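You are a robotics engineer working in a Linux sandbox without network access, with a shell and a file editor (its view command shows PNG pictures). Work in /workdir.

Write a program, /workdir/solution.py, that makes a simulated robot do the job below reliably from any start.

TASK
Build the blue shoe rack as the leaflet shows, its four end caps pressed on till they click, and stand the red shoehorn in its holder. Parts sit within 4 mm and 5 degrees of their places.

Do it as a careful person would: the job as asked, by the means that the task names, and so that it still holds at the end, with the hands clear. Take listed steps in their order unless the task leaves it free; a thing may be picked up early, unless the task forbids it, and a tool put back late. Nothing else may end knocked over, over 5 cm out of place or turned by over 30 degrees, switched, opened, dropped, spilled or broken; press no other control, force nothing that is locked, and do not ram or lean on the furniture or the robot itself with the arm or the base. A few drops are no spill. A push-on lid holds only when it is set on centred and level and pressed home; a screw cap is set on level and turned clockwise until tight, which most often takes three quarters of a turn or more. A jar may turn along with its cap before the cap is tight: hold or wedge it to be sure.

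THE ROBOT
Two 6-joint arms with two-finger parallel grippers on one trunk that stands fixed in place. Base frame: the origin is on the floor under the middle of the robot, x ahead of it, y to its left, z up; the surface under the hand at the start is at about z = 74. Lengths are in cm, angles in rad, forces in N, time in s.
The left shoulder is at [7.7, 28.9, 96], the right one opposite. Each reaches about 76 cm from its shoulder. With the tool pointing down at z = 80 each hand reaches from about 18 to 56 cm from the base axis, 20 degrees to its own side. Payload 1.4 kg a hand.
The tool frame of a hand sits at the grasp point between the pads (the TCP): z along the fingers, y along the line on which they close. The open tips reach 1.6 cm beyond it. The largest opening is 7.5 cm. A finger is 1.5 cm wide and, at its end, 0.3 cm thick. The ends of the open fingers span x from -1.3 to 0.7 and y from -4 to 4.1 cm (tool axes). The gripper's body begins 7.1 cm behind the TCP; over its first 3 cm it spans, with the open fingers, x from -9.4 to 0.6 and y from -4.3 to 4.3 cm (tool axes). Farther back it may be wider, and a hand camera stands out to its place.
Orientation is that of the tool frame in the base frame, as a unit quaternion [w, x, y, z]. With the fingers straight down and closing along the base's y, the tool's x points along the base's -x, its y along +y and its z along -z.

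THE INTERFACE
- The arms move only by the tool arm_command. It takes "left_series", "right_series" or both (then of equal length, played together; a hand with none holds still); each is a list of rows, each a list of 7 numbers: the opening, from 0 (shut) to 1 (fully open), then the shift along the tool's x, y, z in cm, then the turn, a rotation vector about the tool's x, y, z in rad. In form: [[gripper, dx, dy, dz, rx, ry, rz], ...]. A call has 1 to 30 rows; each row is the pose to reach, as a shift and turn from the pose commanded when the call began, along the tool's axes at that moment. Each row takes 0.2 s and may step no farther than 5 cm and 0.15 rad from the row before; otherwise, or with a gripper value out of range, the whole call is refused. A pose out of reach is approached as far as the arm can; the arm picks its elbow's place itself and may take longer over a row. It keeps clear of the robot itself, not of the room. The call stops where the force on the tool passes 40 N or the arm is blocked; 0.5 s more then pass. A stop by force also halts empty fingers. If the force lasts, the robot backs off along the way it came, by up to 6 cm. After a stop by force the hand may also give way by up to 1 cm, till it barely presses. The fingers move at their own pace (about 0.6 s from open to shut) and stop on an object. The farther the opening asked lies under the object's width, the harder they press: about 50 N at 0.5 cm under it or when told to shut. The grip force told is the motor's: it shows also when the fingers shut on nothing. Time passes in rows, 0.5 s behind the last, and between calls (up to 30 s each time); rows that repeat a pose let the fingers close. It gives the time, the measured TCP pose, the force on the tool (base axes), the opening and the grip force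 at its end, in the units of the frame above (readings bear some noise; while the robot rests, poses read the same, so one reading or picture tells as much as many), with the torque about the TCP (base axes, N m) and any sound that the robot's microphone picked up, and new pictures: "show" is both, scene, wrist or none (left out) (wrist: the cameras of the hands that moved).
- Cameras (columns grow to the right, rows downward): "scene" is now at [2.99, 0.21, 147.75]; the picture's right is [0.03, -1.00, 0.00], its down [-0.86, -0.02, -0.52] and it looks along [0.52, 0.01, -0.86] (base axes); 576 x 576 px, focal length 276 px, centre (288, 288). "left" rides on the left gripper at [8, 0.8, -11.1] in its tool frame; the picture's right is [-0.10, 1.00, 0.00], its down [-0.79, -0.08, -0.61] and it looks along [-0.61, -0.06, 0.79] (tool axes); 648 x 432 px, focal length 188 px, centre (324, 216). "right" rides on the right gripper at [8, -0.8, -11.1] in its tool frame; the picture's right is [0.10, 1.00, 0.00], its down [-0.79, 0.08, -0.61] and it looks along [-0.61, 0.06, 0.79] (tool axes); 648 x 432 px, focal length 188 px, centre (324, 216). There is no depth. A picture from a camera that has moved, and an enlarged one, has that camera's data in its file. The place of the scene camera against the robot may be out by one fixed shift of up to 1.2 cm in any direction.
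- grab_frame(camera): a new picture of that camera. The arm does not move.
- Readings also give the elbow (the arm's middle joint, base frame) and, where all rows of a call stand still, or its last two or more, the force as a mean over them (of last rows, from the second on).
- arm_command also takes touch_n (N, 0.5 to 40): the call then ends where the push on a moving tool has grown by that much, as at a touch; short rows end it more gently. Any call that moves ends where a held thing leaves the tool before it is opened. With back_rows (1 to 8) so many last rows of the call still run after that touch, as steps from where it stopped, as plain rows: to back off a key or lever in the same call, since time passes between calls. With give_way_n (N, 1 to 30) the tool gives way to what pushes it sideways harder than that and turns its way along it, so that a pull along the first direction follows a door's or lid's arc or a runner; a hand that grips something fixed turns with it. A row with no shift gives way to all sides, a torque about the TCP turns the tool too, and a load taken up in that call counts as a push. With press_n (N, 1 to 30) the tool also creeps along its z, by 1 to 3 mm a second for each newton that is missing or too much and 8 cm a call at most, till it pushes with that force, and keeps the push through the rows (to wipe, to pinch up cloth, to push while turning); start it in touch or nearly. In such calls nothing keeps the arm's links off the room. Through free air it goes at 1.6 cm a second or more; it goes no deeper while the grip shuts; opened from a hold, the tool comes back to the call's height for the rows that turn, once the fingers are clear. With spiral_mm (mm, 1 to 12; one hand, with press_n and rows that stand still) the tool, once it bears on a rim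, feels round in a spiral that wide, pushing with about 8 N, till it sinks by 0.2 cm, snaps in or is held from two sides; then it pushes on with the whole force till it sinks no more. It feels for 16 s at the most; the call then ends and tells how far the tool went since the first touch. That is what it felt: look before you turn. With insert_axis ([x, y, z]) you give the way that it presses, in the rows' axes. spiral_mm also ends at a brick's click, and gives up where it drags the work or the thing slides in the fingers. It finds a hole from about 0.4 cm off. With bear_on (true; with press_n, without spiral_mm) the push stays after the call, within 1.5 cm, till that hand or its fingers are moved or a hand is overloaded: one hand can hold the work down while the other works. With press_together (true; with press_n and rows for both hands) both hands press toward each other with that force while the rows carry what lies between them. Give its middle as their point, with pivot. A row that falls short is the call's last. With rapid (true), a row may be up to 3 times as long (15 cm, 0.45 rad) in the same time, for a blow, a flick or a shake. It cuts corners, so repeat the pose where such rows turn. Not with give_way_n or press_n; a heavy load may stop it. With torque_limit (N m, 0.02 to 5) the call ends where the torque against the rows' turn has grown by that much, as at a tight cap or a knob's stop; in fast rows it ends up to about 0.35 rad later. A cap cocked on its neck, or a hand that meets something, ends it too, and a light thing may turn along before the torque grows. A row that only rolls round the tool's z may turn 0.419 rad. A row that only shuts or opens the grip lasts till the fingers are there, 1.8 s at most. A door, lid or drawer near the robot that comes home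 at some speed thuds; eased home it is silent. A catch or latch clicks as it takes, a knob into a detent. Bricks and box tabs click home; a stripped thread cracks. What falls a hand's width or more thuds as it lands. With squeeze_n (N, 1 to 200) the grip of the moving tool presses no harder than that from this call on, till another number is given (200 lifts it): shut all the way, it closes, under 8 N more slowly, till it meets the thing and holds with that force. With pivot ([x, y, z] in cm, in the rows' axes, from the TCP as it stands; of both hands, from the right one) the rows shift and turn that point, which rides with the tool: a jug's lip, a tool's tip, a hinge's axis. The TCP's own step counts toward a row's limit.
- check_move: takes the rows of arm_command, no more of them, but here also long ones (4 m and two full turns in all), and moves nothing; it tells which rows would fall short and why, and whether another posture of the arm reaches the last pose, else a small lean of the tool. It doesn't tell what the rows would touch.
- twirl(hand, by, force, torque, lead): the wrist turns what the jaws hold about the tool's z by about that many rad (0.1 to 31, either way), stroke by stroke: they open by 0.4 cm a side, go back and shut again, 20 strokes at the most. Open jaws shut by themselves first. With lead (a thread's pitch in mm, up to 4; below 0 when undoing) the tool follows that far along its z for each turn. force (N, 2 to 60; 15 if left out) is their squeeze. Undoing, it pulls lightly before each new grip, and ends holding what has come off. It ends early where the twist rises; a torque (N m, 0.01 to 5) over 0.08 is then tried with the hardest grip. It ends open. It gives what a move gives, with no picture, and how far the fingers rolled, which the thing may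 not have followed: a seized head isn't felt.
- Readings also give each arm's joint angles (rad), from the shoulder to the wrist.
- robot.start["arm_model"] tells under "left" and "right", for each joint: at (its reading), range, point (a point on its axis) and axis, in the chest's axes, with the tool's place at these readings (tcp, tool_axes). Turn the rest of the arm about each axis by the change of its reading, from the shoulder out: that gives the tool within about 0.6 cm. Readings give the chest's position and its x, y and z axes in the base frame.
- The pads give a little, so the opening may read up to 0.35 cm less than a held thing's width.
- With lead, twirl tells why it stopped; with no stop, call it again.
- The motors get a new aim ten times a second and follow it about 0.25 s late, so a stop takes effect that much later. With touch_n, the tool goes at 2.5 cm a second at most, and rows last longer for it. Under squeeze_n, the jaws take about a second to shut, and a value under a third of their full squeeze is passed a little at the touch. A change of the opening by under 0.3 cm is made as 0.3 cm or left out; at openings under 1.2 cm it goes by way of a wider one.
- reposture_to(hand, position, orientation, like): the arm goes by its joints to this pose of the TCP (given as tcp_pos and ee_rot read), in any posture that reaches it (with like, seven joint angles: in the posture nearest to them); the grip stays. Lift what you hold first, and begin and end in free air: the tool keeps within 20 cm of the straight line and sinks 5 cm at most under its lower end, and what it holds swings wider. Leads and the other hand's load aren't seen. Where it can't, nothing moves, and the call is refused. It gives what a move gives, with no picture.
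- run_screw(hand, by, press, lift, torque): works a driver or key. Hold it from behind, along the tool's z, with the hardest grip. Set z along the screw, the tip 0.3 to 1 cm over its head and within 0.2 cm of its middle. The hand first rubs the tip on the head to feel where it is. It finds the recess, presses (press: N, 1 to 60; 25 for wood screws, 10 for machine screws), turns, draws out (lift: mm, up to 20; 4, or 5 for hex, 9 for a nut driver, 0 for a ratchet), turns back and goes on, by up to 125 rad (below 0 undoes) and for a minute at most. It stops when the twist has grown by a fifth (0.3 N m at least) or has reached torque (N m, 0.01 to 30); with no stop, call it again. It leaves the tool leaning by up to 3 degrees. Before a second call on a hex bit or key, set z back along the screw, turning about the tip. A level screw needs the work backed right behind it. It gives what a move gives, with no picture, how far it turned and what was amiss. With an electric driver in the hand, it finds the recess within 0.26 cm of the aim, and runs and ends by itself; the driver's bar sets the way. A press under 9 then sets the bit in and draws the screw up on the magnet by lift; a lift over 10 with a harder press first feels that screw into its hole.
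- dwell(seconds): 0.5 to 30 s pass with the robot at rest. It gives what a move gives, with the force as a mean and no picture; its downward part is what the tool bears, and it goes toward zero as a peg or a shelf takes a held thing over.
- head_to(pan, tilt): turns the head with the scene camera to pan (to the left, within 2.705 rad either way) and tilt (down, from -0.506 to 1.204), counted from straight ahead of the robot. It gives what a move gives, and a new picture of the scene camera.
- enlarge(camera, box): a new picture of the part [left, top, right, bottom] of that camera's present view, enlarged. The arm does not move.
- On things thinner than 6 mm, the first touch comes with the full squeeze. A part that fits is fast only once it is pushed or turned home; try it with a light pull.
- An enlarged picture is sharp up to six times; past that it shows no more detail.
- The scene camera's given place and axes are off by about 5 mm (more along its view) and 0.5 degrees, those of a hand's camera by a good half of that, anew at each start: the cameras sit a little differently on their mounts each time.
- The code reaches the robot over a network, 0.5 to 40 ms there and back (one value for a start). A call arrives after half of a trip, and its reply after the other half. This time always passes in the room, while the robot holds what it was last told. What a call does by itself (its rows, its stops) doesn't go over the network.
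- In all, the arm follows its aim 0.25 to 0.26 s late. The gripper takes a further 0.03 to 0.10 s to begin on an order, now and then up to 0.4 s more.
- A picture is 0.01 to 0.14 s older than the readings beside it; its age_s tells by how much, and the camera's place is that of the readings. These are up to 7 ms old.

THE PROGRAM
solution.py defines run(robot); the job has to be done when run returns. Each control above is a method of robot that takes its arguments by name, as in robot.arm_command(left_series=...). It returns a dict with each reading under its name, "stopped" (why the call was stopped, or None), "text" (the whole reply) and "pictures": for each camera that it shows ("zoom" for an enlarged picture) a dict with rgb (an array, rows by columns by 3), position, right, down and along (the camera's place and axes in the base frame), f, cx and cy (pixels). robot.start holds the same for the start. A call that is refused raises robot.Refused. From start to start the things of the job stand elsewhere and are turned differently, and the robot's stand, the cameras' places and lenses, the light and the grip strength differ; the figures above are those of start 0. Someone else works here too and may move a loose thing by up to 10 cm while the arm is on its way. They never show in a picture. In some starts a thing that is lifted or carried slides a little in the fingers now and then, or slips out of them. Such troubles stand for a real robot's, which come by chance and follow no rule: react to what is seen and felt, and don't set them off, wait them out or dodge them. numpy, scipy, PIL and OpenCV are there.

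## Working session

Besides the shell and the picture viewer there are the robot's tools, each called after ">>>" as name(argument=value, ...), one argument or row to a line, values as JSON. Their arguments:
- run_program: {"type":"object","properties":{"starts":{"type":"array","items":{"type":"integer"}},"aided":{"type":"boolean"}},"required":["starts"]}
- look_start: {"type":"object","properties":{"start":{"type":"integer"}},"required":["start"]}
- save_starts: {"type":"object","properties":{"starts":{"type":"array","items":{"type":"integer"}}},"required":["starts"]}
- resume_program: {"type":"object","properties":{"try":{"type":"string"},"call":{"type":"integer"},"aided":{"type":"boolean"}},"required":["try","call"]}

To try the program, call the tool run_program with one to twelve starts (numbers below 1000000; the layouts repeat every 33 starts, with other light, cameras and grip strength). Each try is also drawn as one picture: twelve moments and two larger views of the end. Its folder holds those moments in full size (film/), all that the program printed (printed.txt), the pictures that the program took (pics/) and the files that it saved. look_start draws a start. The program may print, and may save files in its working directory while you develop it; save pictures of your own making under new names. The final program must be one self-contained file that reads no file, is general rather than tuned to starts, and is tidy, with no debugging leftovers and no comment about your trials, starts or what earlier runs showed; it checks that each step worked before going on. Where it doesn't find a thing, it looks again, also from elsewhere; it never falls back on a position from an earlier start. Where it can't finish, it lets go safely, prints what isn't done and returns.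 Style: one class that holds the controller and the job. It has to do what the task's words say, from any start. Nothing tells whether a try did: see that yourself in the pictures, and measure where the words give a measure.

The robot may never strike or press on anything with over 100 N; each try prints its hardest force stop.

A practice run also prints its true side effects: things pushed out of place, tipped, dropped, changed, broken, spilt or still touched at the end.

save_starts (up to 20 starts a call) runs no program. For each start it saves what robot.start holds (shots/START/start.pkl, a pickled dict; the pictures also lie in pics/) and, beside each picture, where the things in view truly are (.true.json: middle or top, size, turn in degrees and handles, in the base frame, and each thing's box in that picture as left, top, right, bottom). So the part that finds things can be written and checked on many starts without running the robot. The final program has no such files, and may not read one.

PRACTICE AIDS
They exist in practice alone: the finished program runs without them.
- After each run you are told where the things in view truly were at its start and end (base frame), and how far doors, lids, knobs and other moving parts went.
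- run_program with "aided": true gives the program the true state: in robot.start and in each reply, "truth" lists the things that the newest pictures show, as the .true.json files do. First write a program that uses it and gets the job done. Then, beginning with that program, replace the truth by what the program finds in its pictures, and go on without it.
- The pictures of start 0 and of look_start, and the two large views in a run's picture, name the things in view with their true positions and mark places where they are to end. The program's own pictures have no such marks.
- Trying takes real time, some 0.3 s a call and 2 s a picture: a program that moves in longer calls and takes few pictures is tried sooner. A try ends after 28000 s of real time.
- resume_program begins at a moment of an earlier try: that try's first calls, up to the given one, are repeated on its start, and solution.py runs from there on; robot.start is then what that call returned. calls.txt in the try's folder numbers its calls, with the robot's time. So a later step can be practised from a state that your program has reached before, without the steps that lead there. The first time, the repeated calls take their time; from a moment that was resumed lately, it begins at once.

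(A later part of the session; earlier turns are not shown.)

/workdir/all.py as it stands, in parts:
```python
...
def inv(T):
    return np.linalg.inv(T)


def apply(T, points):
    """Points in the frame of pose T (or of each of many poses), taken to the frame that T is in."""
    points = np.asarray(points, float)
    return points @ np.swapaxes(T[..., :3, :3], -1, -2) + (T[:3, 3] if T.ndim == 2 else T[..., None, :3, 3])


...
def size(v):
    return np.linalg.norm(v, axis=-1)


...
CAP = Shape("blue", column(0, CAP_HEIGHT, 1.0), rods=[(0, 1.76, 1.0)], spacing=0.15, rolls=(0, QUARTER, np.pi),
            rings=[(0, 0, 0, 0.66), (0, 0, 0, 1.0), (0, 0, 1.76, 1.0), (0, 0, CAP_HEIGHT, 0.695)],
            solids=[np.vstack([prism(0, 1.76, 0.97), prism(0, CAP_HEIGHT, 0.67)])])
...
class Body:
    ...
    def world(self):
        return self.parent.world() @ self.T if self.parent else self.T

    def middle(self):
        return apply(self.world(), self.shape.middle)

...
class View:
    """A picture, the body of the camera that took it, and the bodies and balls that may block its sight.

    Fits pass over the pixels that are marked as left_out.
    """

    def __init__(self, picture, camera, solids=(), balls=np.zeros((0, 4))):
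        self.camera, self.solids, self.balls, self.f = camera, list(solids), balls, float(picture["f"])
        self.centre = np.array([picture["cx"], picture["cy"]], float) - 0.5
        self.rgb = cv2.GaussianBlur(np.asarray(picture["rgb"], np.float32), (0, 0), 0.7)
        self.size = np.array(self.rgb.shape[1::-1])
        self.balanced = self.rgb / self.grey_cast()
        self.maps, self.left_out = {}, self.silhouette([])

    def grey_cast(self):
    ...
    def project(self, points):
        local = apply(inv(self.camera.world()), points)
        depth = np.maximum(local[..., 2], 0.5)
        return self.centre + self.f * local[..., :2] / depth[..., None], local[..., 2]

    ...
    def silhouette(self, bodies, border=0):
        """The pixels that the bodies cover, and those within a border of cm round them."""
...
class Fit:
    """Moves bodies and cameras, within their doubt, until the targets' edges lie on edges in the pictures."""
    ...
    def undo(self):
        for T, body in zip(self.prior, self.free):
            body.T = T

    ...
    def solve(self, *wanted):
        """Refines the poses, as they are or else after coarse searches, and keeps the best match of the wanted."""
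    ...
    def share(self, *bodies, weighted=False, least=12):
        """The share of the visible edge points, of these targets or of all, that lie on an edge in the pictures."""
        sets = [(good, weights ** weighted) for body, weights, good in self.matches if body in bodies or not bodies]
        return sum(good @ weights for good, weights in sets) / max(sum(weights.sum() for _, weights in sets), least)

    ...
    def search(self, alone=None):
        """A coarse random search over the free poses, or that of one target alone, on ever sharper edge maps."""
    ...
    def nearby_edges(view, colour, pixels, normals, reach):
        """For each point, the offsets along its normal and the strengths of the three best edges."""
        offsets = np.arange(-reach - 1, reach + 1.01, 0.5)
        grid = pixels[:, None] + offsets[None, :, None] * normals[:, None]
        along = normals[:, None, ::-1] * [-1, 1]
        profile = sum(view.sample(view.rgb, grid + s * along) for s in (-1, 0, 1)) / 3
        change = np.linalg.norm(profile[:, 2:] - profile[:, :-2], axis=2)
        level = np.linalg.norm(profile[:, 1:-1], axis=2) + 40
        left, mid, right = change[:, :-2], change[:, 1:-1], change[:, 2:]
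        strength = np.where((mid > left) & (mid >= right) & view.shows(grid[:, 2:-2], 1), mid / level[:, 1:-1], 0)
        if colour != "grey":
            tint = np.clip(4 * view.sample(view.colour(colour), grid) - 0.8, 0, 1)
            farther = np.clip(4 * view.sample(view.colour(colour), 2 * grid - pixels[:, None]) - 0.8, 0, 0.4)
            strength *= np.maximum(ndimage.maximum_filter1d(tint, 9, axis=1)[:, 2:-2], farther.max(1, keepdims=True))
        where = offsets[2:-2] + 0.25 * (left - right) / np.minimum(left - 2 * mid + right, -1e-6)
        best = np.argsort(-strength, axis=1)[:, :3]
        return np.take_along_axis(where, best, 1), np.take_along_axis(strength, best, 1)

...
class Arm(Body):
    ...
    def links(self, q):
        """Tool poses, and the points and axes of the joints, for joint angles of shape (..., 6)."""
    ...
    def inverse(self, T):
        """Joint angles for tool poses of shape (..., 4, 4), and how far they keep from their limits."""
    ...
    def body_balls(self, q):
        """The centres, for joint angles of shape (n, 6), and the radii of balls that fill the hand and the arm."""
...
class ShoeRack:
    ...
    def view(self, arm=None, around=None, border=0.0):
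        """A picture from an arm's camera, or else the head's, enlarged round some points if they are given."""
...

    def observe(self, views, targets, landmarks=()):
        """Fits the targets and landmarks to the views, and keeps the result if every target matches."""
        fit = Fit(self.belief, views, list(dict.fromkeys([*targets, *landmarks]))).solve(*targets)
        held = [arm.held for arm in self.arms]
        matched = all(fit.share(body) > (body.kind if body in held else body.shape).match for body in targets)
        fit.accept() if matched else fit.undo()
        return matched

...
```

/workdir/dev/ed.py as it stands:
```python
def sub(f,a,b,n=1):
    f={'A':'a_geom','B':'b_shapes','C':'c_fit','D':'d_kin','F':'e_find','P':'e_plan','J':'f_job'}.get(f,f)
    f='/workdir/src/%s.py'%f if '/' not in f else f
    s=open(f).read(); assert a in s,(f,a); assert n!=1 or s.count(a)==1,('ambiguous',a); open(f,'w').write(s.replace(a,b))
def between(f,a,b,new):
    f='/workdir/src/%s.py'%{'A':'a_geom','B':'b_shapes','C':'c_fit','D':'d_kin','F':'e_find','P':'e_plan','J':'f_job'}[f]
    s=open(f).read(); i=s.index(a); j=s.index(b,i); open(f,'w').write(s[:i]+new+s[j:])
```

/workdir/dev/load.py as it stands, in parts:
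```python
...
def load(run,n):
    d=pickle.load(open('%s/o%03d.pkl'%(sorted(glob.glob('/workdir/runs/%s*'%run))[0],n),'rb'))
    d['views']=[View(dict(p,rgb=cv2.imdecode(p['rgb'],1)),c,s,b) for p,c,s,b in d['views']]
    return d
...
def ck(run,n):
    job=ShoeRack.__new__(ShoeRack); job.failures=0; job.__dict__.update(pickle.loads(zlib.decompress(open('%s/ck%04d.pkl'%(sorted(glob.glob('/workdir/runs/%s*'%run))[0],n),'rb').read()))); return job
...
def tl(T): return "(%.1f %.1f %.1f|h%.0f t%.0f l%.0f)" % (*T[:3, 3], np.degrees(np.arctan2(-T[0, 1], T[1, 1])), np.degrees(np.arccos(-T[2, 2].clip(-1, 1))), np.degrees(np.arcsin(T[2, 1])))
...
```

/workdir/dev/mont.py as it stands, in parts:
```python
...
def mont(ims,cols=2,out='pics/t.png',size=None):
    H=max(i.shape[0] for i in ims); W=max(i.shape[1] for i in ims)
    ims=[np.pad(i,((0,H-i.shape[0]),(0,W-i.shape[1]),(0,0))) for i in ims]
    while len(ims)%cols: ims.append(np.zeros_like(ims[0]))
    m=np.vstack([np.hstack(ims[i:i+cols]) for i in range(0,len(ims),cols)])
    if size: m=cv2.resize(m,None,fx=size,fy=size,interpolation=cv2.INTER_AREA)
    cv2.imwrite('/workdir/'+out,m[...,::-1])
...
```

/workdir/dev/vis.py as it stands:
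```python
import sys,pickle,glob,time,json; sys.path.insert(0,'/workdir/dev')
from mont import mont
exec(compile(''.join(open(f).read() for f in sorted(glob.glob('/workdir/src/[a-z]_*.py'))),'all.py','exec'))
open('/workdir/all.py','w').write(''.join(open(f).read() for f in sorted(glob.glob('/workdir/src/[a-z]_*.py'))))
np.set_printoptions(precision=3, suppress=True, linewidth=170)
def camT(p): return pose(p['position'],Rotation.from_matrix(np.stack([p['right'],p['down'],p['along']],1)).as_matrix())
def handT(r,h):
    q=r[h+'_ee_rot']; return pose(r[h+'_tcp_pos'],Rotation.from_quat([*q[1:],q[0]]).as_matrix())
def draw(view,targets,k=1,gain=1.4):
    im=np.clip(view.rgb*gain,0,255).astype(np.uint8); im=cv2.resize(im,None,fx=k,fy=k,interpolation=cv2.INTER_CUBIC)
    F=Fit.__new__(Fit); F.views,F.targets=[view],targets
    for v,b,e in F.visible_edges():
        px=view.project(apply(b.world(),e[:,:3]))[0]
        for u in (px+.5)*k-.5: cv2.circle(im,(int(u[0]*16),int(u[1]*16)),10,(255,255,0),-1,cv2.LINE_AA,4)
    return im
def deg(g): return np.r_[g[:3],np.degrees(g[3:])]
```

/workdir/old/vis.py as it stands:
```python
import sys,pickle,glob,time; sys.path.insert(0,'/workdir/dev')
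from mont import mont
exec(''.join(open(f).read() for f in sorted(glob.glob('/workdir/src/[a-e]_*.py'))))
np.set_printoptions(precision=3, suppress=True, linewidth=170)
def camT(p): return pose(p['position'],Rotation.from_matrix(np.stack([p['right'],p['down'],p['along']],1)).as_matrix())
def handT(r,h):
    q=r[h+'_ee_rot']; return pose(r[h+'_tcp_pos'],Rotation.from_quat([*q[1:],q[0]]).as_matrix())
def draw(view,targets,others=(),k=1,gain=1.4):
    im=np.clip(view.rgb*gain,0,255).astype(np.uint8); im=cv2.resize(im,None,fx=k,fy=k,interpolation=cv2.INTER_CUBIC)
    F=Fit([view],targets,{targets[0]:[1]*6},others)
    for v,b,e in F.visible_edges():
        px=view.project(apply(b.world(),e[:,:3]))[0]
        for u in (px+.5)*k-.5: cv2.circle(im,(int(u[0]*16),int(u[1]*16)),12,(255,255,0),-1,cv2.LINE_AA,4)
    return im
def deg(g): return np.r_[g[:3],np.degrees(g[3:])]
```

```bash
cd /workdir && cat runs/02[345]_*/log.txt | grep -o -E "obs#[0-9]+ (OK|FAIL) TRAY [0-9.]+" | awk '{print $2, int($4*20)/20}' | sort | uniq -c; grep -v -E "checkpoint|^ *[0-9]+ +miss |guesses|search g" runs/025_start37/log.txt | awk '$1>=714 && $1<=930' | grep -v -E "obs.*OK (FOOT|TRAY|STAND|CAP) [0-9./]+ moved" | sed -E 's/ +/ /g' | cut -c1-230 | head -60
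```

```text
      1 FAIL 0.2
      4 FAIL 0.5
     10 FAIL 0.55
      2 OK 0.55
     13 OK 0.6
     51 OK 0.65
    125 OK 0.7
    224 OK 0.75
    370 OK 0.8
    149 OK 0.85
     40 OK 0.9
      1 OK 0.95
 714 obs#109 OK FRAME 0.94/434 moved 0.00 | FRAME err [-0.06 -0.06 0. ]
 714 inspect c470
 714 INSPECT 3 FO 0.89 RA 0.84 RA 0.91 RA 0.82 RA 0.65 PO 0.94 PO 0.93 PO 0.91 PO 0.91
 714 scan None c473
 714 obs#114 FAIL FRAME 0.09/996 FOOT 0.94/1956 moved 0.00 | FRAME err [-25.36 27.39 15.8 ]
 714 obs#115 OK FRAME 0.97/980 moved 0.01 | FRAME err [-0.14 0. 0. ]
 714 find FRAME(62.4 -35.0 76.6|-43) => True
 714 fit_part side frame(-13.5 0.0 15.8|180) c480
 714 handiness FRAME(56.3 -16.7 74.0|-85) => 0.58
 714 stopover FRAME(56.3 -16.7 74.0|-85) => Plan(3.3 right FRAME@(52.2 -17.0 76.2|h5 t10 l0) ->(25.0 -32.0 74.0|180))
 714 handiness FRAME(54.8 16.7 75.8|-98) => 11.42
 714 stopover FRAME(62.4 -35.0 76.6|-43) => Plan(45.0 right FRAME@(67.0 -30.1 76.4|h47 t45 l-0) ->(54.8 16.9 76.9|-100))
 714 next_move (31.0 10.8 89.8|118) => Plan(3.3 right FRAME@(52.2 -17.0 76.2|h5 t10 l0) ->(25.0 -32.0 74.0|180))
 714 shift Plan(3.3 right FRAME@(52.2 -17.0 76.2|h5 t10 l0) ->(25.0 -32.0 74.0|180)) c480
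 714 pick Plan(3.3 right FRAME@(52.2 -17.0 76.2|h5 t10 l0) ->(25.0 -32.0 74.0|180)) c480
 714 path right 2.2 2 to (51.3 -17.1 81.1|h5 t10 l0) gaps [2.5 2.09]
 734 obs#116 OK FRAME 0.89/287 moved 0.09 | FRAME err [-0.05 -0.02 0. ]
 737 settle x1 [ 0.17 -0.06 0.04]
 739 obs#117 OK FRAME 0.77/210 moved 0.17 | FRAME err [-0.04 -0.09 0. ]
 741 fingers 0 -> 2.53 F [-7.8 -1.4 1.6]
 743 obs#118 OK FRAME 0.91/195 moved 0.04 | FRAME err [-0.01 -0. 0.16]
 743 set_down right (25.0 -32.0 74.0|180) c489
 743 path right 2.2 3 to (25.0 -27.8 82.4|h-90 t10 l0) gaps [2.07 2.5 ]
 766 obs#119 OK FRAME 0.93/196 moved 0.01 | FRAME err [-0.07 0.02 0.06]
 771 let_go right None c497
 773 fingers 3.59 -> 3.63 F [ 1. -0.4 -1. ]
 777 obs#120 OK FRAME 0.97/287 moved 0.18 | FRAME err [ 0.03 -0.05 0. ]
 777 next_move (31.0 10.8 89.8|118) => Plan(2.5 right FRAME@(24.9 -28.4 76.1|h90 t30 l0) ->(31.0 10.8 89.8|118))
 777 pick Plan(2.5 right FRAME@(24.9 -28.4 76.1|h90 t30 l0) ->(31.0 10.8 89.8|118)) c500
 777 path right 2.2 4 to (24.9 -30.9 80.4|h90 t30 l0) gaps [2.5 2.21]
 784 cmd 24 {} at [ 21.35 -26.45 86.16] lag [ 2.96 -1.01 0.66] F [-3.3 -0.4 -0.1] w 3.93 None | right hand out of reach, approached as far as the arm can: row 7 (row 7: the arm would meet the robot's body; short by 0.1 cm and 0.05
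 785 cmd 24 {} at [ 21.33 -26.46 86.17] lag [ 3.7 -4.13 -4.56] F [-2.9 -0.1 -0.8] w 3.93 None | right hand out of reach, approached as far as the arm can: row 1 (row 1: the arm would meet the robot's body; short by 0.3 cm and 0.05
 786 cmd 6 {} at [ 21.33 -26.48 86.16] lag [ 3.06 -4.71 -5.61] F [-0.9 -0.4 1. ] w 3.93 None | right hand out of reach, approached as far as the arm can: row 1 (row 1: the arm would meet the robot's body; short by 0.3 cm and 0.0 r
 786 obs#121 OK FRAME 0.96/358 moved 0.13 | FRAME err [-0.08 -0.01 0. ]
 787 cmd 24 {} at [ 21.33 -26.48 86.16] lag [ 0.68 -1.08 -1.14] F [-1.1 0.8 0.5] w 3.93 None | right hand out of reach, approached as far as the arm can: row 3 (row 3: the arm would meet the robot's body; short by 0.3 cm and 0.052
 788 cmd 24 {} at [ 21.33 -26.48 86.16] lag [ 1.38 -2.2 -2.29] F [-0.6 -0.2 1.6] w 3.93 None | right hand out of reach, approached as far as the arm can: row 3 (row 3: the arm would meet the robot's body; short by 0.3 cm and 0.052
 789 cmd 24 {} at [ 21.33 -26.48 86.16] lag [ 2.12 -3.36 -3.45] F [-0.4 0.6 1.5] w 3.93 None | right hand out of reach, approached as far as the arm can: row 3 (row 3: the arm would meet the robot's body; short by 0.2 cm and 0.052
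 790 cmd 24 {} at [ 21.33 -26.48 86.16] lag [ 2.9 -4.54 -4.62] F [-0.1 -0.6 1.6] w 3.93 None | right hand out of reach, approached as far as the arm can: row 3 (row 3: the arm would meet the robot's body; short by 0.2 cm and 0.052
 792 cmd 24 {} at [ 21.33 -26.48 86.16] lag [ 2.94 -4.63 -5.72] F [-0.6 0.8 0.1] w 3.93 None | right hand out of reach, approached as far as the arm can: row 1 (row 1: the arm would meet the robot's body; short by 0.5 cm and 0.122
 793 cmd 23 {} at [ 21.33 -26.48 86.16] lag [ 2.94 -4.63 -5.72] F [-1.4 0. 0.1] w 3.93 None | right hand out of reach, approached as far as the arm can: row 1 (row 1: the arm would meet the robot's body; short by 0.4 cm and 0.122 
 794 cmd 23 {} at [ 21.33 -26.48 86.16] lag [ 2.94 -4.63 -5.72] F [0. 0.9 1. ] w 3.93 None | right hand out of reach, approached as far as the arm can: row 1 (row 1: the arm would meet the robot's body; short by 0.5 cm and 0.122 r
 795 cmd 23 {} at [ 21.33 -26.48 86.16] lag [ 2.94 -4.63 -5.72] F [-0.8 0.1 1.1] w 3.93 None | right hand out of reach, approached as far as the arm can: row 1 (row 1: the arm would meet the robot's body; short by 0.4 cm and 0.122
 796 cmd 23 {} at [ 21.33 -26.48 86.16] lag [ 2.94 -4.63 -5.72] F [0. 0.1 1.4] w 3.93 None | right hand out of reach, approached as far as the arm can: row 1 (row 1: the arm would meet the robot's body; short by 0.4 cm and 0.122 r
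 796 settle x11 [-3.19 4.3 5.7 ]
 796 obs#122 OK FRAME 0.96/358 moved 0.00 | FRAME err [-0.1 -0.01 0. ]
 797 cmd 24 {} at [ 21.33 -26.48 86.16] lag [ 0.97 -1.54 -1.68] F [-0.9 -0.1 1.1] w 3.93 None | right hand out of reach, approached as far as the arm can: row 3 (row 3: the arm would meet the robot's body; short by 0.2 cm and 0.05
 798 cmd 24 {} at [ 21.33 -26.48 86.16] lag [ 1.67 -2.66 -2.79] F [0.2 0.9 1. ] w 3.93 None | right hand out of reach, approached as far as the arm can: row 3 (row 3: the arm would meet the robot's body; short by 0.2 cm and 0.052 
 799 cmd 24 {} at [ 21.33 -26.48 86.16] lag [ 2.42 -3.81 -3.91] F [-1.7 -0.1 0.9] w 3.93 None | right hand out of reach, approached as far as the arm can: row 3 (row 3: the arm would meet the robot's body; short by 0.2 cm and 0.05
 800 cmd 19 {} at [ 21.33 -26.48 86.16] lag [ 2.97 -4.63 -4.72] F [-1.5 -0.6 0.6] w 3.93 None | right hand out of reach, approached as far as the arm can: row 3 (row 3: the arm would meet the robot's body; short by 0.2 cm and 0.05
 801 cmd 24 {} at [ 21.33 -26.48 86.16] lag [ 2.94 -4.63 -5.72] F [-0.5 -0.1 0.3] w 3.93 None | right hand out of reach, approached as far as the arm can: row 1 (row 1: the arm would meet the robot's body; short by 0.4 cm and 0.12
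 802 cmd 23 {} at [ 21.33 -26.48 86.16] lag [ 2.94 -4.63 -5.72] F [0.3 0. 0.1] w 3.93 None | right hand out of reach, approached as far as the arm can: row 1 (row 1: the arm would meet the robot's body; short by 0.5 cm and 0.122 r
 803 cmd 23 {} at [ 21.33 -26.48 86.16] lag [ 2.94 -4.63 -5.72] F [-1.3 0.1 0.6] w 3.93 None | right hand out of reach, approached as far as the arm can: row 1 (row 1: the arm would meet the robot's body; short by 0.5 cm and 0.122
 804 cmd 23 {} at [ 21.33 -26.48 86.16] lag [ 2.94 -4.63 -5.72] F [-1.2 0.7 1. ] w 3.93 None | right hand out of reach, approached as far as the arm can: row 1 (row 1: the arm would meet the robot's body; short by 0.5 cm and 0.122
 804 cmd 23 {} at [ 21.33 -26.48 86.16] lag [ 2.94 -4.63 -5.72] F [-0.8 0.2 1.3] w 3.93 None | right hand out of reach, approached as far as the arm can: row 1 (row 1: the arm would meet the robot's body; short by 0.4 cm and 0.122
 804 settle x10 [-3.18 4.3 5.71]
 804 obs#123 OK FRAME 0.95/359 moved 0.00 | FRAME err [-0.11 -0.01 0. ]
 806 cmd 24 {} at [ 21.33 -26.48 86.16] lag [ 0.97 -1.54 -1.68] F [-1.7 0.7 0.6] w 3.93 None | right hand out of reach, approached as far as the arm can: row 3 (row 3: the arm would meet the robot's body; short by 0.3 cm and 0.052
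 807 cmd 24 {} at [ 21.33 -26.48 86.16] lag [ 1.67 -2.66 -2.79] F [-1. -0.2 0.9] w 3.93 None | right hand out of reach, approached as far as the arm can: row 3 (row 3: the arm would meet the robot's body; short by 0.2 cm and 0.052
 808 cmd 24 {} at [ 21.33 -26.48 86.16] lag [ 2.41 -3.81 -3.92] F [-1.6 0.4 0.5] w 3.93 None | right hand out of reach, approached as far as the arm can: row 3 (row 3: the arm would meet the robot's body; short by 0.3 cm and 0.052
 809 cmd 19 {} at [ 21.33 -26.48 86.16] lag [ 2.97 -4.64 -4.72] F [-1.5 1. 1. ] w 3.93 None | right hand out of reach, approached as far as the arm can: row 3 (row 3: the arm would meet the robot's body; short by 0.2 cm and 0.052 
```

```bash
cd /workdir && grep -c "out of reach" runs/02[1-5]_*/log.txt | grep -v ":0"; grep -h "out of reach" runs/0[12]*/log.txt | grep -o -E "\(row [0-9]+: [^;]*" | sed -E 's/row [0-9]+//' | sort | uniq -c; grep -v -E "^ *[0-9]+ +miss |guesses|search g" runs/025_start37/log.txt | awk '$1>=830 && $1<=1010' | grep -v -E "obs.*OK (FOOT|TRAY|STAND|CAP) [0-9./]+ moved" | sed -E 's/ +/ /g' | cut -c1-140 | grep -v -E "INSPECT|inspect|POST" | head -64; cd dev; python3 -c "
from load import *
import os
print([f for f in sorted(os.listdir('/workdir/runs/025_start37')) if f.startswith('ck05')])
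job=ck('025_start37',559); a=job.right; q=a.inverse(a.read)[0]; print(q,tl(a.read)); c,r=a.body_balls(q[None]); print(np.c_[c[0],r][[0,1,2,9,10,11,15,16,18,23]], a.links(q)[1][:3])"
```

```text
runs/021_start0/log.txt:2
runs/021_start1/log.txt:2
runs/021_start11/log.txt:2
runs/021_start13/log.txt:2
runs/021_start14/log.txt:2
runs/021_start15/log.txt:3
runs/021_start16/log.txt:2
runs/021_start17/log.txt:2
runs/021_start18/log.txt:2
runs/021_start3/log.txt:2
runs/021_start5/log.txt:2
runs/021_start7/log.txt:2
runs/022_start1/log.txt:2
runs/022_start13/log.txt:2
runs/022_start16/log.txt:2
runs/022_start19/log.txt:2
runs/022_start4/log.txt:2
runs/022_start8/log.txt:2
runs/023_start10/log.txt:2
runs/023_start11/log.txt:2
runs/023_start12/log.txt:2
runs/023_start19/log.txt:2
runs/023_start2/log.txt:2
runs/023_start3/log.txt:2
runs/023_start34/log.txt:2
runs/023_start4/log.txt:2
runs/023_start46/log.txt:2
runs/023_start6/log.txt:2
runs/023_start8/log.txt:2
runs/023_start9/log.txt:2
runs/024_start10/log.txt:2
runs/024_start15/log.txt:2
runs/024_start3/log.txt:2
runs/024_start33/log.txt:2
runs/024_start38/log.txt:2
runs/024_start46/log.txt:2
runs/024_start47/log.txt:2
runs/024_start49/log.txt:2
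runs/024_start50/log.txt:2
runs/024_start51/log.txt:2
runs/024_start7/log.txt:2
runs/024_start79/log.txt:2
runs/025_start35/log.txt:2
runs/025_start37/log.txt:49
runs/025_start38/log.txt:2
runs/025_start39/log.txt:2
runs/025_start41/log.txt:2
runs/025_start42/log.txt:2
runs/025_start44/log.txt:2
runs/025_start45/log.txt:2
runs/025_start52/log.txt:2
runs/025_start67/log.txt:2
runs/025_start73/log.txt:2
runs/025_start79/log.txt:2
    136 (: joint 4 at its end (1 is at the shoulder)
      9 (: joint 4, 6 at its end (1 is at the shoulder)
      1 (: the arm can't take that pose from this posture
     47 (: the arm would meet the robot's body
 830 fingers 3.85 -> 3.8 F [2. 0.3 0.9]
 831 cmd 24 {} at [ 21.24 -26.45 86.1 ] lag [ 1.07 -1.39 -2.19] F [ 3. -0.4 0.5] w 3.8 None | right hand out of reach, approached as far as 
 832 cmd 24 {} at [ 21.24 -26.45 86.1 ] lag [ 1.81 -2.57 -3.44] F [3.1 0.1 0.1] w 3.8 None | right hand out of reach, approached as far as t
 834 cmd 24 {} at [ 21.24 -26.45 86.1 ] lag [ 2.58 -3.78 -4.71] F [ 2.8 -0.6 0.3] w 3.8 None | right hand out of reach, approached as far as
 835 cmd 20 {} at [ 21.24 -26.45 86.1 ] lag [ 3.18 -4.7 -5.66] F [3.3 0. 0.3] w 3.8 None | right hand out of reach, approached as far as the
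 835 lose FRAME(24.8 -32.0 74.0|-180) c559
 835 !! Setback the fingers missed the side frame
 835 !! Setback the fingers missed the side frame
 835 checkpoint 559 review
 835 review c559
 835 path right 2.2 2 to (27.2 -30.1 111.9|h26 t43 l-14) gaps [2.5 2.5]
 842 obs#132 OK FRAME 0.99/354 moved 0.02 | FRAME err [-0.15 0. 0. ]
 842 scan None c572
 842 obs#133 OK FRAME 0.79/734 moved 0.01 | FRAME err [-0.06 0.06 0. ]
 842 find FRAME(24.8 -31.9 74.0|-180) => True
 842 checkpoint 575 advance
 842 fit_part side frame(-13.5 0.0 15.8|180) c575
 842 next_move (31.0 10.8 89.8|118) => Plan(2.5 right FRAME@(24.8 -28.3 76.1|h90 t30 l-0) ->(31.0 10.8 89.8|118))
 842 pick Plan(2.5 right FRAME@(24.8 -28.3 76.1|h90 t30 l-0) ->(31.0 10.8 89.8|118)) c575
 842 path right 2.2 3 to (24.8 -30.8 80.4|h90 t30 l-0) gaps [2.5 2.24]
 858 obs#134 OK FRAME 0.97/233 moved 0.11 | FRAME err [-0.03 -0.01 0. ]
 860 settle x1 [0.07 0.05 0.02]
 864 obs#135 OK FRAME 0.92/217 moved 0.11 | FRAME err [-0.06 0. 0. ]
 866 settle x1 [0.05 0.01 0.03]
 868 fingers 0 -> 2.53 F [-0.7 0. 4.9]
 872 checkpoint 585 insert
 872 insert right side frame(-13.5 0.0 15.8|180) c585
 872 path right 2.2 3 to (34.2 12.5 98.0|h28 t30 l0) gaps [2.5 1.99]
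 910 settle x3 [ 0.01 -0.04 -0.14 0.01 -0.05 0.02]
 913 settle x1 [0.06 0.02 0.17 0.05 0.04 0.11]
 922 LOWER side frame from [0.06 0.02 0.52 0.05 0.04 0.46] got 3.98 of 4.1 trail [ 0.05 -0.01 0.11] F [-0.2 -0.2 -1.5] -> [2.4 4.5 0.5]
 922 checkpoint 617 let_go
 922 let_go right FOOT(37.3 -1.1 74.0|-62) c617
 924 fingers 3.59 -> 3.63 F [1.7 5.7 0.8]
 926 checkpoint 625 advance
 926 fit_part side frame(13.5 0.0 15.8|0) c625
 926 handiness FRAME(54.8 16.7 75.8|-98) => 11.42
 926 stopover FRAME(62.5 -35.0 76.6|-43) => Plan(40.7 right FRAME@(67.0 -30.1 76.4|h47 t45 l-0) ->(54.8 16.9 76.9|-100))
 926 next_move (43.5 -13.1 89.8|-63) => Plan(40.7 right FRAME@(67.0 -30.1 76.4|h47 t45 l-0) ->(54.8 16.9 76.9|-100))
 926 shift Plan(40.7 right FRAME@(67.0 -30.1 76.4|h47 t45 l-0) ->(54.8 16.9 76.9|-100)) c625
 926 pick Plan(40.7 right FRAME@(67.0 -30.1 76.4|h47 t45 l-0) ->(54.8 16.9 76.9|-100)) c625
 926 path right 2.2 3 to (64.6 -32.7 79.9|h47 t45 l-0) gaps [2.16 0.26]
 942 obs#140 OK FRAME 0.87/154 moved 0.14 | FRAME err [-0.04 -0.05 0. ]
 945 settle x1 [0.08 0.14 0. ]
 945 obs#141 OK FRAME 0.84/148 moved 0.06 | FRAME err [-0.01 -0.04 0. ]
 948 settle x1 [0.08 0.04 0. ]
 950 obs#142 FAIL FRAME 0.25/93 moved 0.00 | FRAME err [-0.01 -0.04 0. ]
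 950 obs#143 FAIL FRAME 0.34/97 moved 0.00 | FRAME err [-0.01 -0.04 0. ]
 950 obs#144 FAIL FRAME 0.34/97 moved 0.00 | FRAME err [-0.01 -0.04 0. ]
 952 fingers 3.85 -> 3.93 F [-10.8 1.6 1.8]
 955 lose FRAME(62.6 -35.0 76.6|-43) c636
 955 !! Setback the side frame is not where it was
 955 !! Setback the side frame is not where it was
 955 !! Setback the side frame is not where it was
 955 checkpoint 636 review
 955 review c636
 955 path right 2.2 2 to (27.2 -30.1 111.9|h26 t43 l-14) gaps [0.28 2.5 ]
 968 scan None c649
 968 obs#152 OK FRAME 0.96/989 moved 0.01 | FRAME err [-0.17 0.05 0. ]
 968 find FRAME(62.5 -35.0 76.6|-43) => True
 968 checkpoint 653 advance
 968 fit_part side frame(13.5 0.0 15.8|0) c653
 968 handiness FRAME(54.8 16.7 75.8|-98) => 11.42
 968 stopover FRAME(62.5 -35.0 76.6|-43) => Plan(40.6 right FRAME@(67.1 -30.1 76.4|h47 t45 l-0) ->(54.8 16.9 76.9|-100))
['ck0559.pkl', 'ck0575.pkl', 'ck0585.pkl']
[ 0.033 -0.154  2.474  0.839  1.465  0.293] (21.2 -26.4 86.1|h-15 t6 l6)
[[ 21.287 -30.281  93.035   1.9  ]
 [ 22.065 -27.398  93.325   1.9  ]
 [ 22.842 -24.516  93.615   1.9  ]
 [ 25.713 -28.735  96.83    3.1  ]
 [ 25.785 -29.104 100.31    3.1  ]
 [ 13.251 -26.298  97.746   1.5  ]
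 [ 15.683 -26.139  97.914   1.1  ]
 [ 25.831 -29.346 102.596   4.2  ]
 [ 25.954 -29.342 109.795   5.   ]
 [  3.939 -30.068 122.086   5.   ]] [[  6.    -30.     96.   ]
 [  7.999 -29.934  96.   ]
 [  3.939 -30.068 122.086]]
```

```bash
cd /workdir/dev && python3 -c "
from load import *
ims=[]
for r,n in (('025_start37',142),('025_start38',91),('025_start39',int(re.search(r'obs#(\d+) FAIL CAP',open('/workdir/runs/025_start39/log.txt').read())[1]))):
    d=load(r,n); v=d['views'][0]; b=d['targets'][0]
    c=v.project(b.middle()[None])[0][0] if b.shape is CAP else v.project(d['arms'][1].T[None,:3,3])[0][0]
    for T in ([b],[]):
        im=draw(v,T,4,1.6); x,y=(c*4).astype(int); ims.append(im[max(0,y-250):y+250,max(0,x-300):x+300])
mont(ims,2)"; grep -B6 -A8 -m1 "FAIL CAP" /workdir/runs/025_start39/log.txt | cut -c1-150
```

```text
 982 fit_part end cap(13.5 9.8 18.4|0) c676
 982  next_move  (55.3 -8.3 92.4|-50)  => Plan(3.8 right CAP@(50.3 -38.8 76.0|h-75 t30 l0) ->(55.3 -8.3 92.4|-50))
 982  pick Plan(3.8 right CAP@(50.3 -38.8 76.0|h-75 t30 l0) ->(55.3 -8.3 92.4|-50)) c676
 982   path right 2.2 3 to (49.6 -36.3 80.3|h-75 t30 l0) gaps [2.5  1.62]
 998   obs#183 OK CAP 0.92/118 moved 0.11 
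1001   settle x1 [ 0.04 -0.16  0.03]
1003   obs#184 FAIL CAP 0.23/92 moved 0.00 
1003   obs#185 FAIL CAP 0.32/99 moved 0.00 
1003   obs#186 FAIL CAP 0.31/99 moved 0.00 
1005   fingers 3.8 -> 3.62 F [-4.8  1.3  2.2]
1007   lose CAP(50.5 -39.2 74.0|-180)  c685
1007   !! Setback the end cap is not where it was
1007  !! Setback the end cap is not where it was
1007 checkpoint 685 review
1007 review  c685
```

View /workdir/pics/t.png

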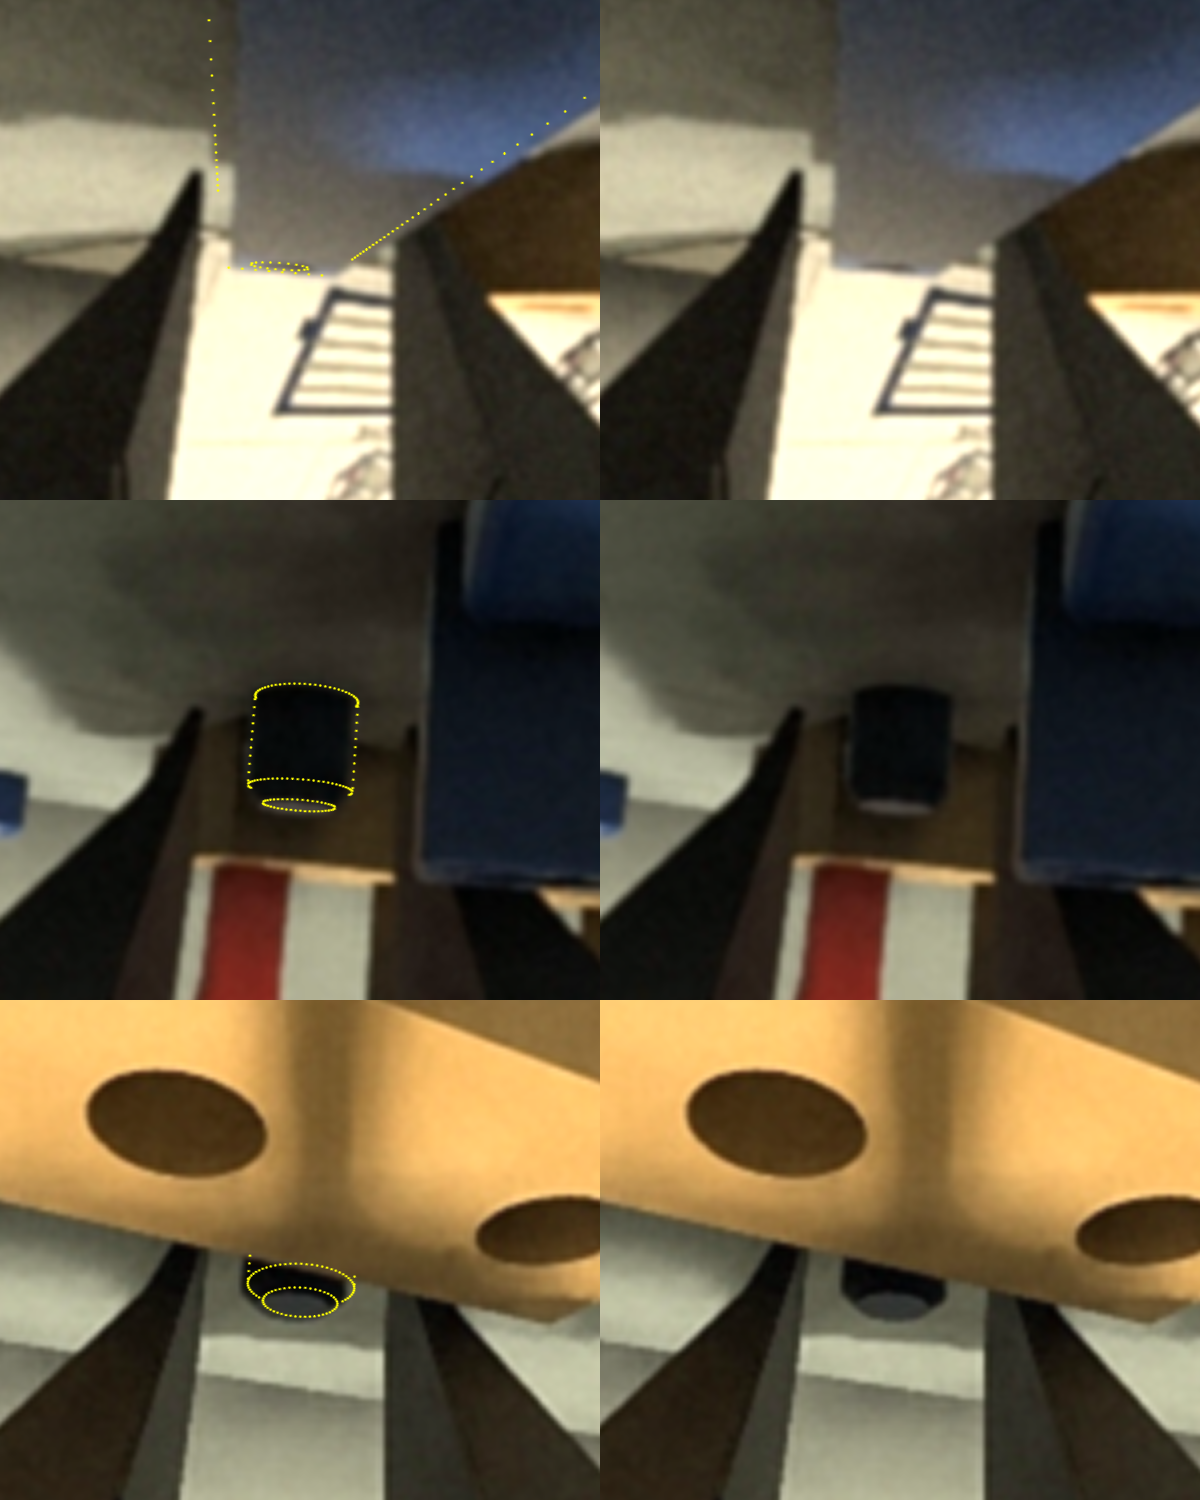

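```bash
cd /workdir/dev && cat > /tmp/e.py <<'E'
from ed import *
sub('C','''        self.maps, self.left_out = {}, self.silhouette([])
''','''        self.maps, self.left_out, self.coloured = {}, self.silhouette([]), True
''')
sub('C','''    Fits pass over the pixels that are marked as left_out.
''','''    Fits pass over the pixels that are marked as left_out, and ask for a thing's colour only while it counts as coloured.
''')
sub('C','''        if colour != "grey":
            tint = np.clip''','''        if view.coloured and colour != "grey":
            tint = np.clip''')
E
PYTHONPATH=. python3 /tmp/e.py; cat > c1.py <<'E'
from load import *
for d in sorted(glob.glob('/workdir/runs/02[345]*')):
    L=open(d+'/log.txt').read().split('\n'); seen=0
    for k,l in enumerate(L):
        if 'is not where it was' in l and 'is not where' not in L[k-1] and seen<2:
            seen+=1
            ns=[int(m[1]) for x in L[k-9:k] for m in [re.search(r'obs#(\d+) FAIL',x)] if m][-3:]
            out=[]
            for n in ns[1:]:
                o=load(d[14:]+'/',n) if 0 else None
                o=pickle.load(open('%s/o%03d.pkl'%(d,n),'rb')); vs=[View(dict(p,rgb=cv2.imdecode(p['rgb'],1)),c,s,b) for p,c,s,b in o['views']]
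                for col in (True,False):
                    vs[0].coloured=col; b=o['targets'][0]; A=inv(vs[0].camera.world())@b.world()
                    fit=Fit(o['belief'],vs,list(dict.fromkeys([*o['targets'],*o['landmarks']]))).solve(*o['targets']); B=inv(vs[0].camera.world())@b.world(); fit.undo()
                    out.append('%.2f(%.1f)'%(fit.share(b),size(apply(A,b.shape.middle)-apply(B,b.shape.middle))))
            nxt=[x for x in L[k:k+90] if ' find ' in x][:1]
            print(d[14:],ns,re.sub(' +',' ',L[k-1])[:45],*out,[re.sub(' +',' ',x)[9:45] for x in nxt])
E
python3 c1.py
```

```text
023_start10 [26, 27]  100 lose FRAME(52.3 -11.6 74.0|-83) c55 0.73(2.4) 0.76(2.4) [' FRAME(47.1 -14.2 74.0|-83) => True']
023_start46 [74, 75]  437 lose CAP(69.6 -6.2 74.0|180) c264 0.36(1.2) 0.43(1.2) [' CAP(69.2 0.6 74.0|-180) => True']
024_start15 [119, 120, 121]  851 lose FRAME(33.0 -26.1 74.0|40) c536 0.42(2.0) 0.48(2.0) 0.48(2.4) 0.48(2.3) [' FRAME(29.1 -18.4 74.0|40) => True']
024_start46 [35, 36, 37]  167 lose FOOT(49.4 1.0 74.0|-97) c80 0.32(1.8) 0.31(1.8) 0.31(2.2) 0.31(1.7) [' FOOT(44.4 2.2 74.0|-96) => True']
025_start35 [143, 144, 145]  836 lose FRAME(63.5 -8.9 74.0|1) c561 0.31(0.8) 0.53(2.1) 0.31(0.8) 0.54(2.1) [' FRAME(62.8 -2.8 74.0|1) => True']
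025_start37 [142, 143, 144]  955 lose FRAME(62.6 -35.0 76.6|-43) c636 0.35(0.2) 0.88(0.2) 0.35(0.2) 0.88(0.2) [' FRAME(62.5 -35.0 76.6|-43) => True']
025_start37 [155, 156, 157]  999 lose FRAME(62.6 -35.1 76.6|-43) c664 0.34(0.2) 0.87(0.1) 0.34(0.2) 0.87(0.1) [' FRAME(62.5 -35.0 76.6|-43) => True']
025_start38 [91, 92, 93]  559 lose CAP(41.0 -29.3 74.0|-0) c333 0.37(0.1) 0.88(0.1) 0.37(0.2) 0.89(0.1) [' CAP(41.0 -29.2 74.0|180) => True']
025_start38 [104, 105, 106]  610 lose CAP(41.0 -29.2 74.0|180) c360 0.51(0.2) 0.92(0.2) 0.51(0.2) 0.91(0.2) [' CAP(40.9 -29.2 74.0|0) => True']
025_start39 [184, 185, 186] 1007 lose CAP(50.5 -39.2 74.0|-180) c685 0.37(0.2) 0.92(0.2) 0.38(0.2) 0.92(0.2) [' CAP(50.4 -39.2 74.0|-180) => True']
025_start39 [243, 244, 245] 1490 lose RAIL(46.1 35.8 76.0|91) c985 0.58(0.2) 0.58(0.3) 0.59(0.2) 0.58(0.3) []
025_start42 [43, 44, 45]  193 lose FOOT(48.9 3.1 74.0|-93) c105 0.14(1.0) 0.20(1.1) 0.32(4.8) 0.33(4.4) [' FOOT(42.0 0.7 74.0|-93) => True']
025_start42 [177, 178, 179] 1144 lose CAP(53.4 -49.8 74.0|180) c738 0.67(0.0) 0.87(0.0) 0.66(0.0) 0.86(0.0) [' CAP(53.4 -49.8 74.0|-180) => True']
025_start67 [78, 79, 80]  344 lose RAIL(54.0 31.4 76.0|114) c214 0.55(0.1) 0.70(0.1) 0.55(0.1) 0.69(0.1) []
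025_start79 [45, 46, 47]  216 lose FOOT(49.7 1.5 74.0|-97) c114 0.27(1.8) 0.33(1.7) 0.46(4.2) 0.47(4.3) [' FOOT(43.8 -0.2 74.0|-97) => True']
```

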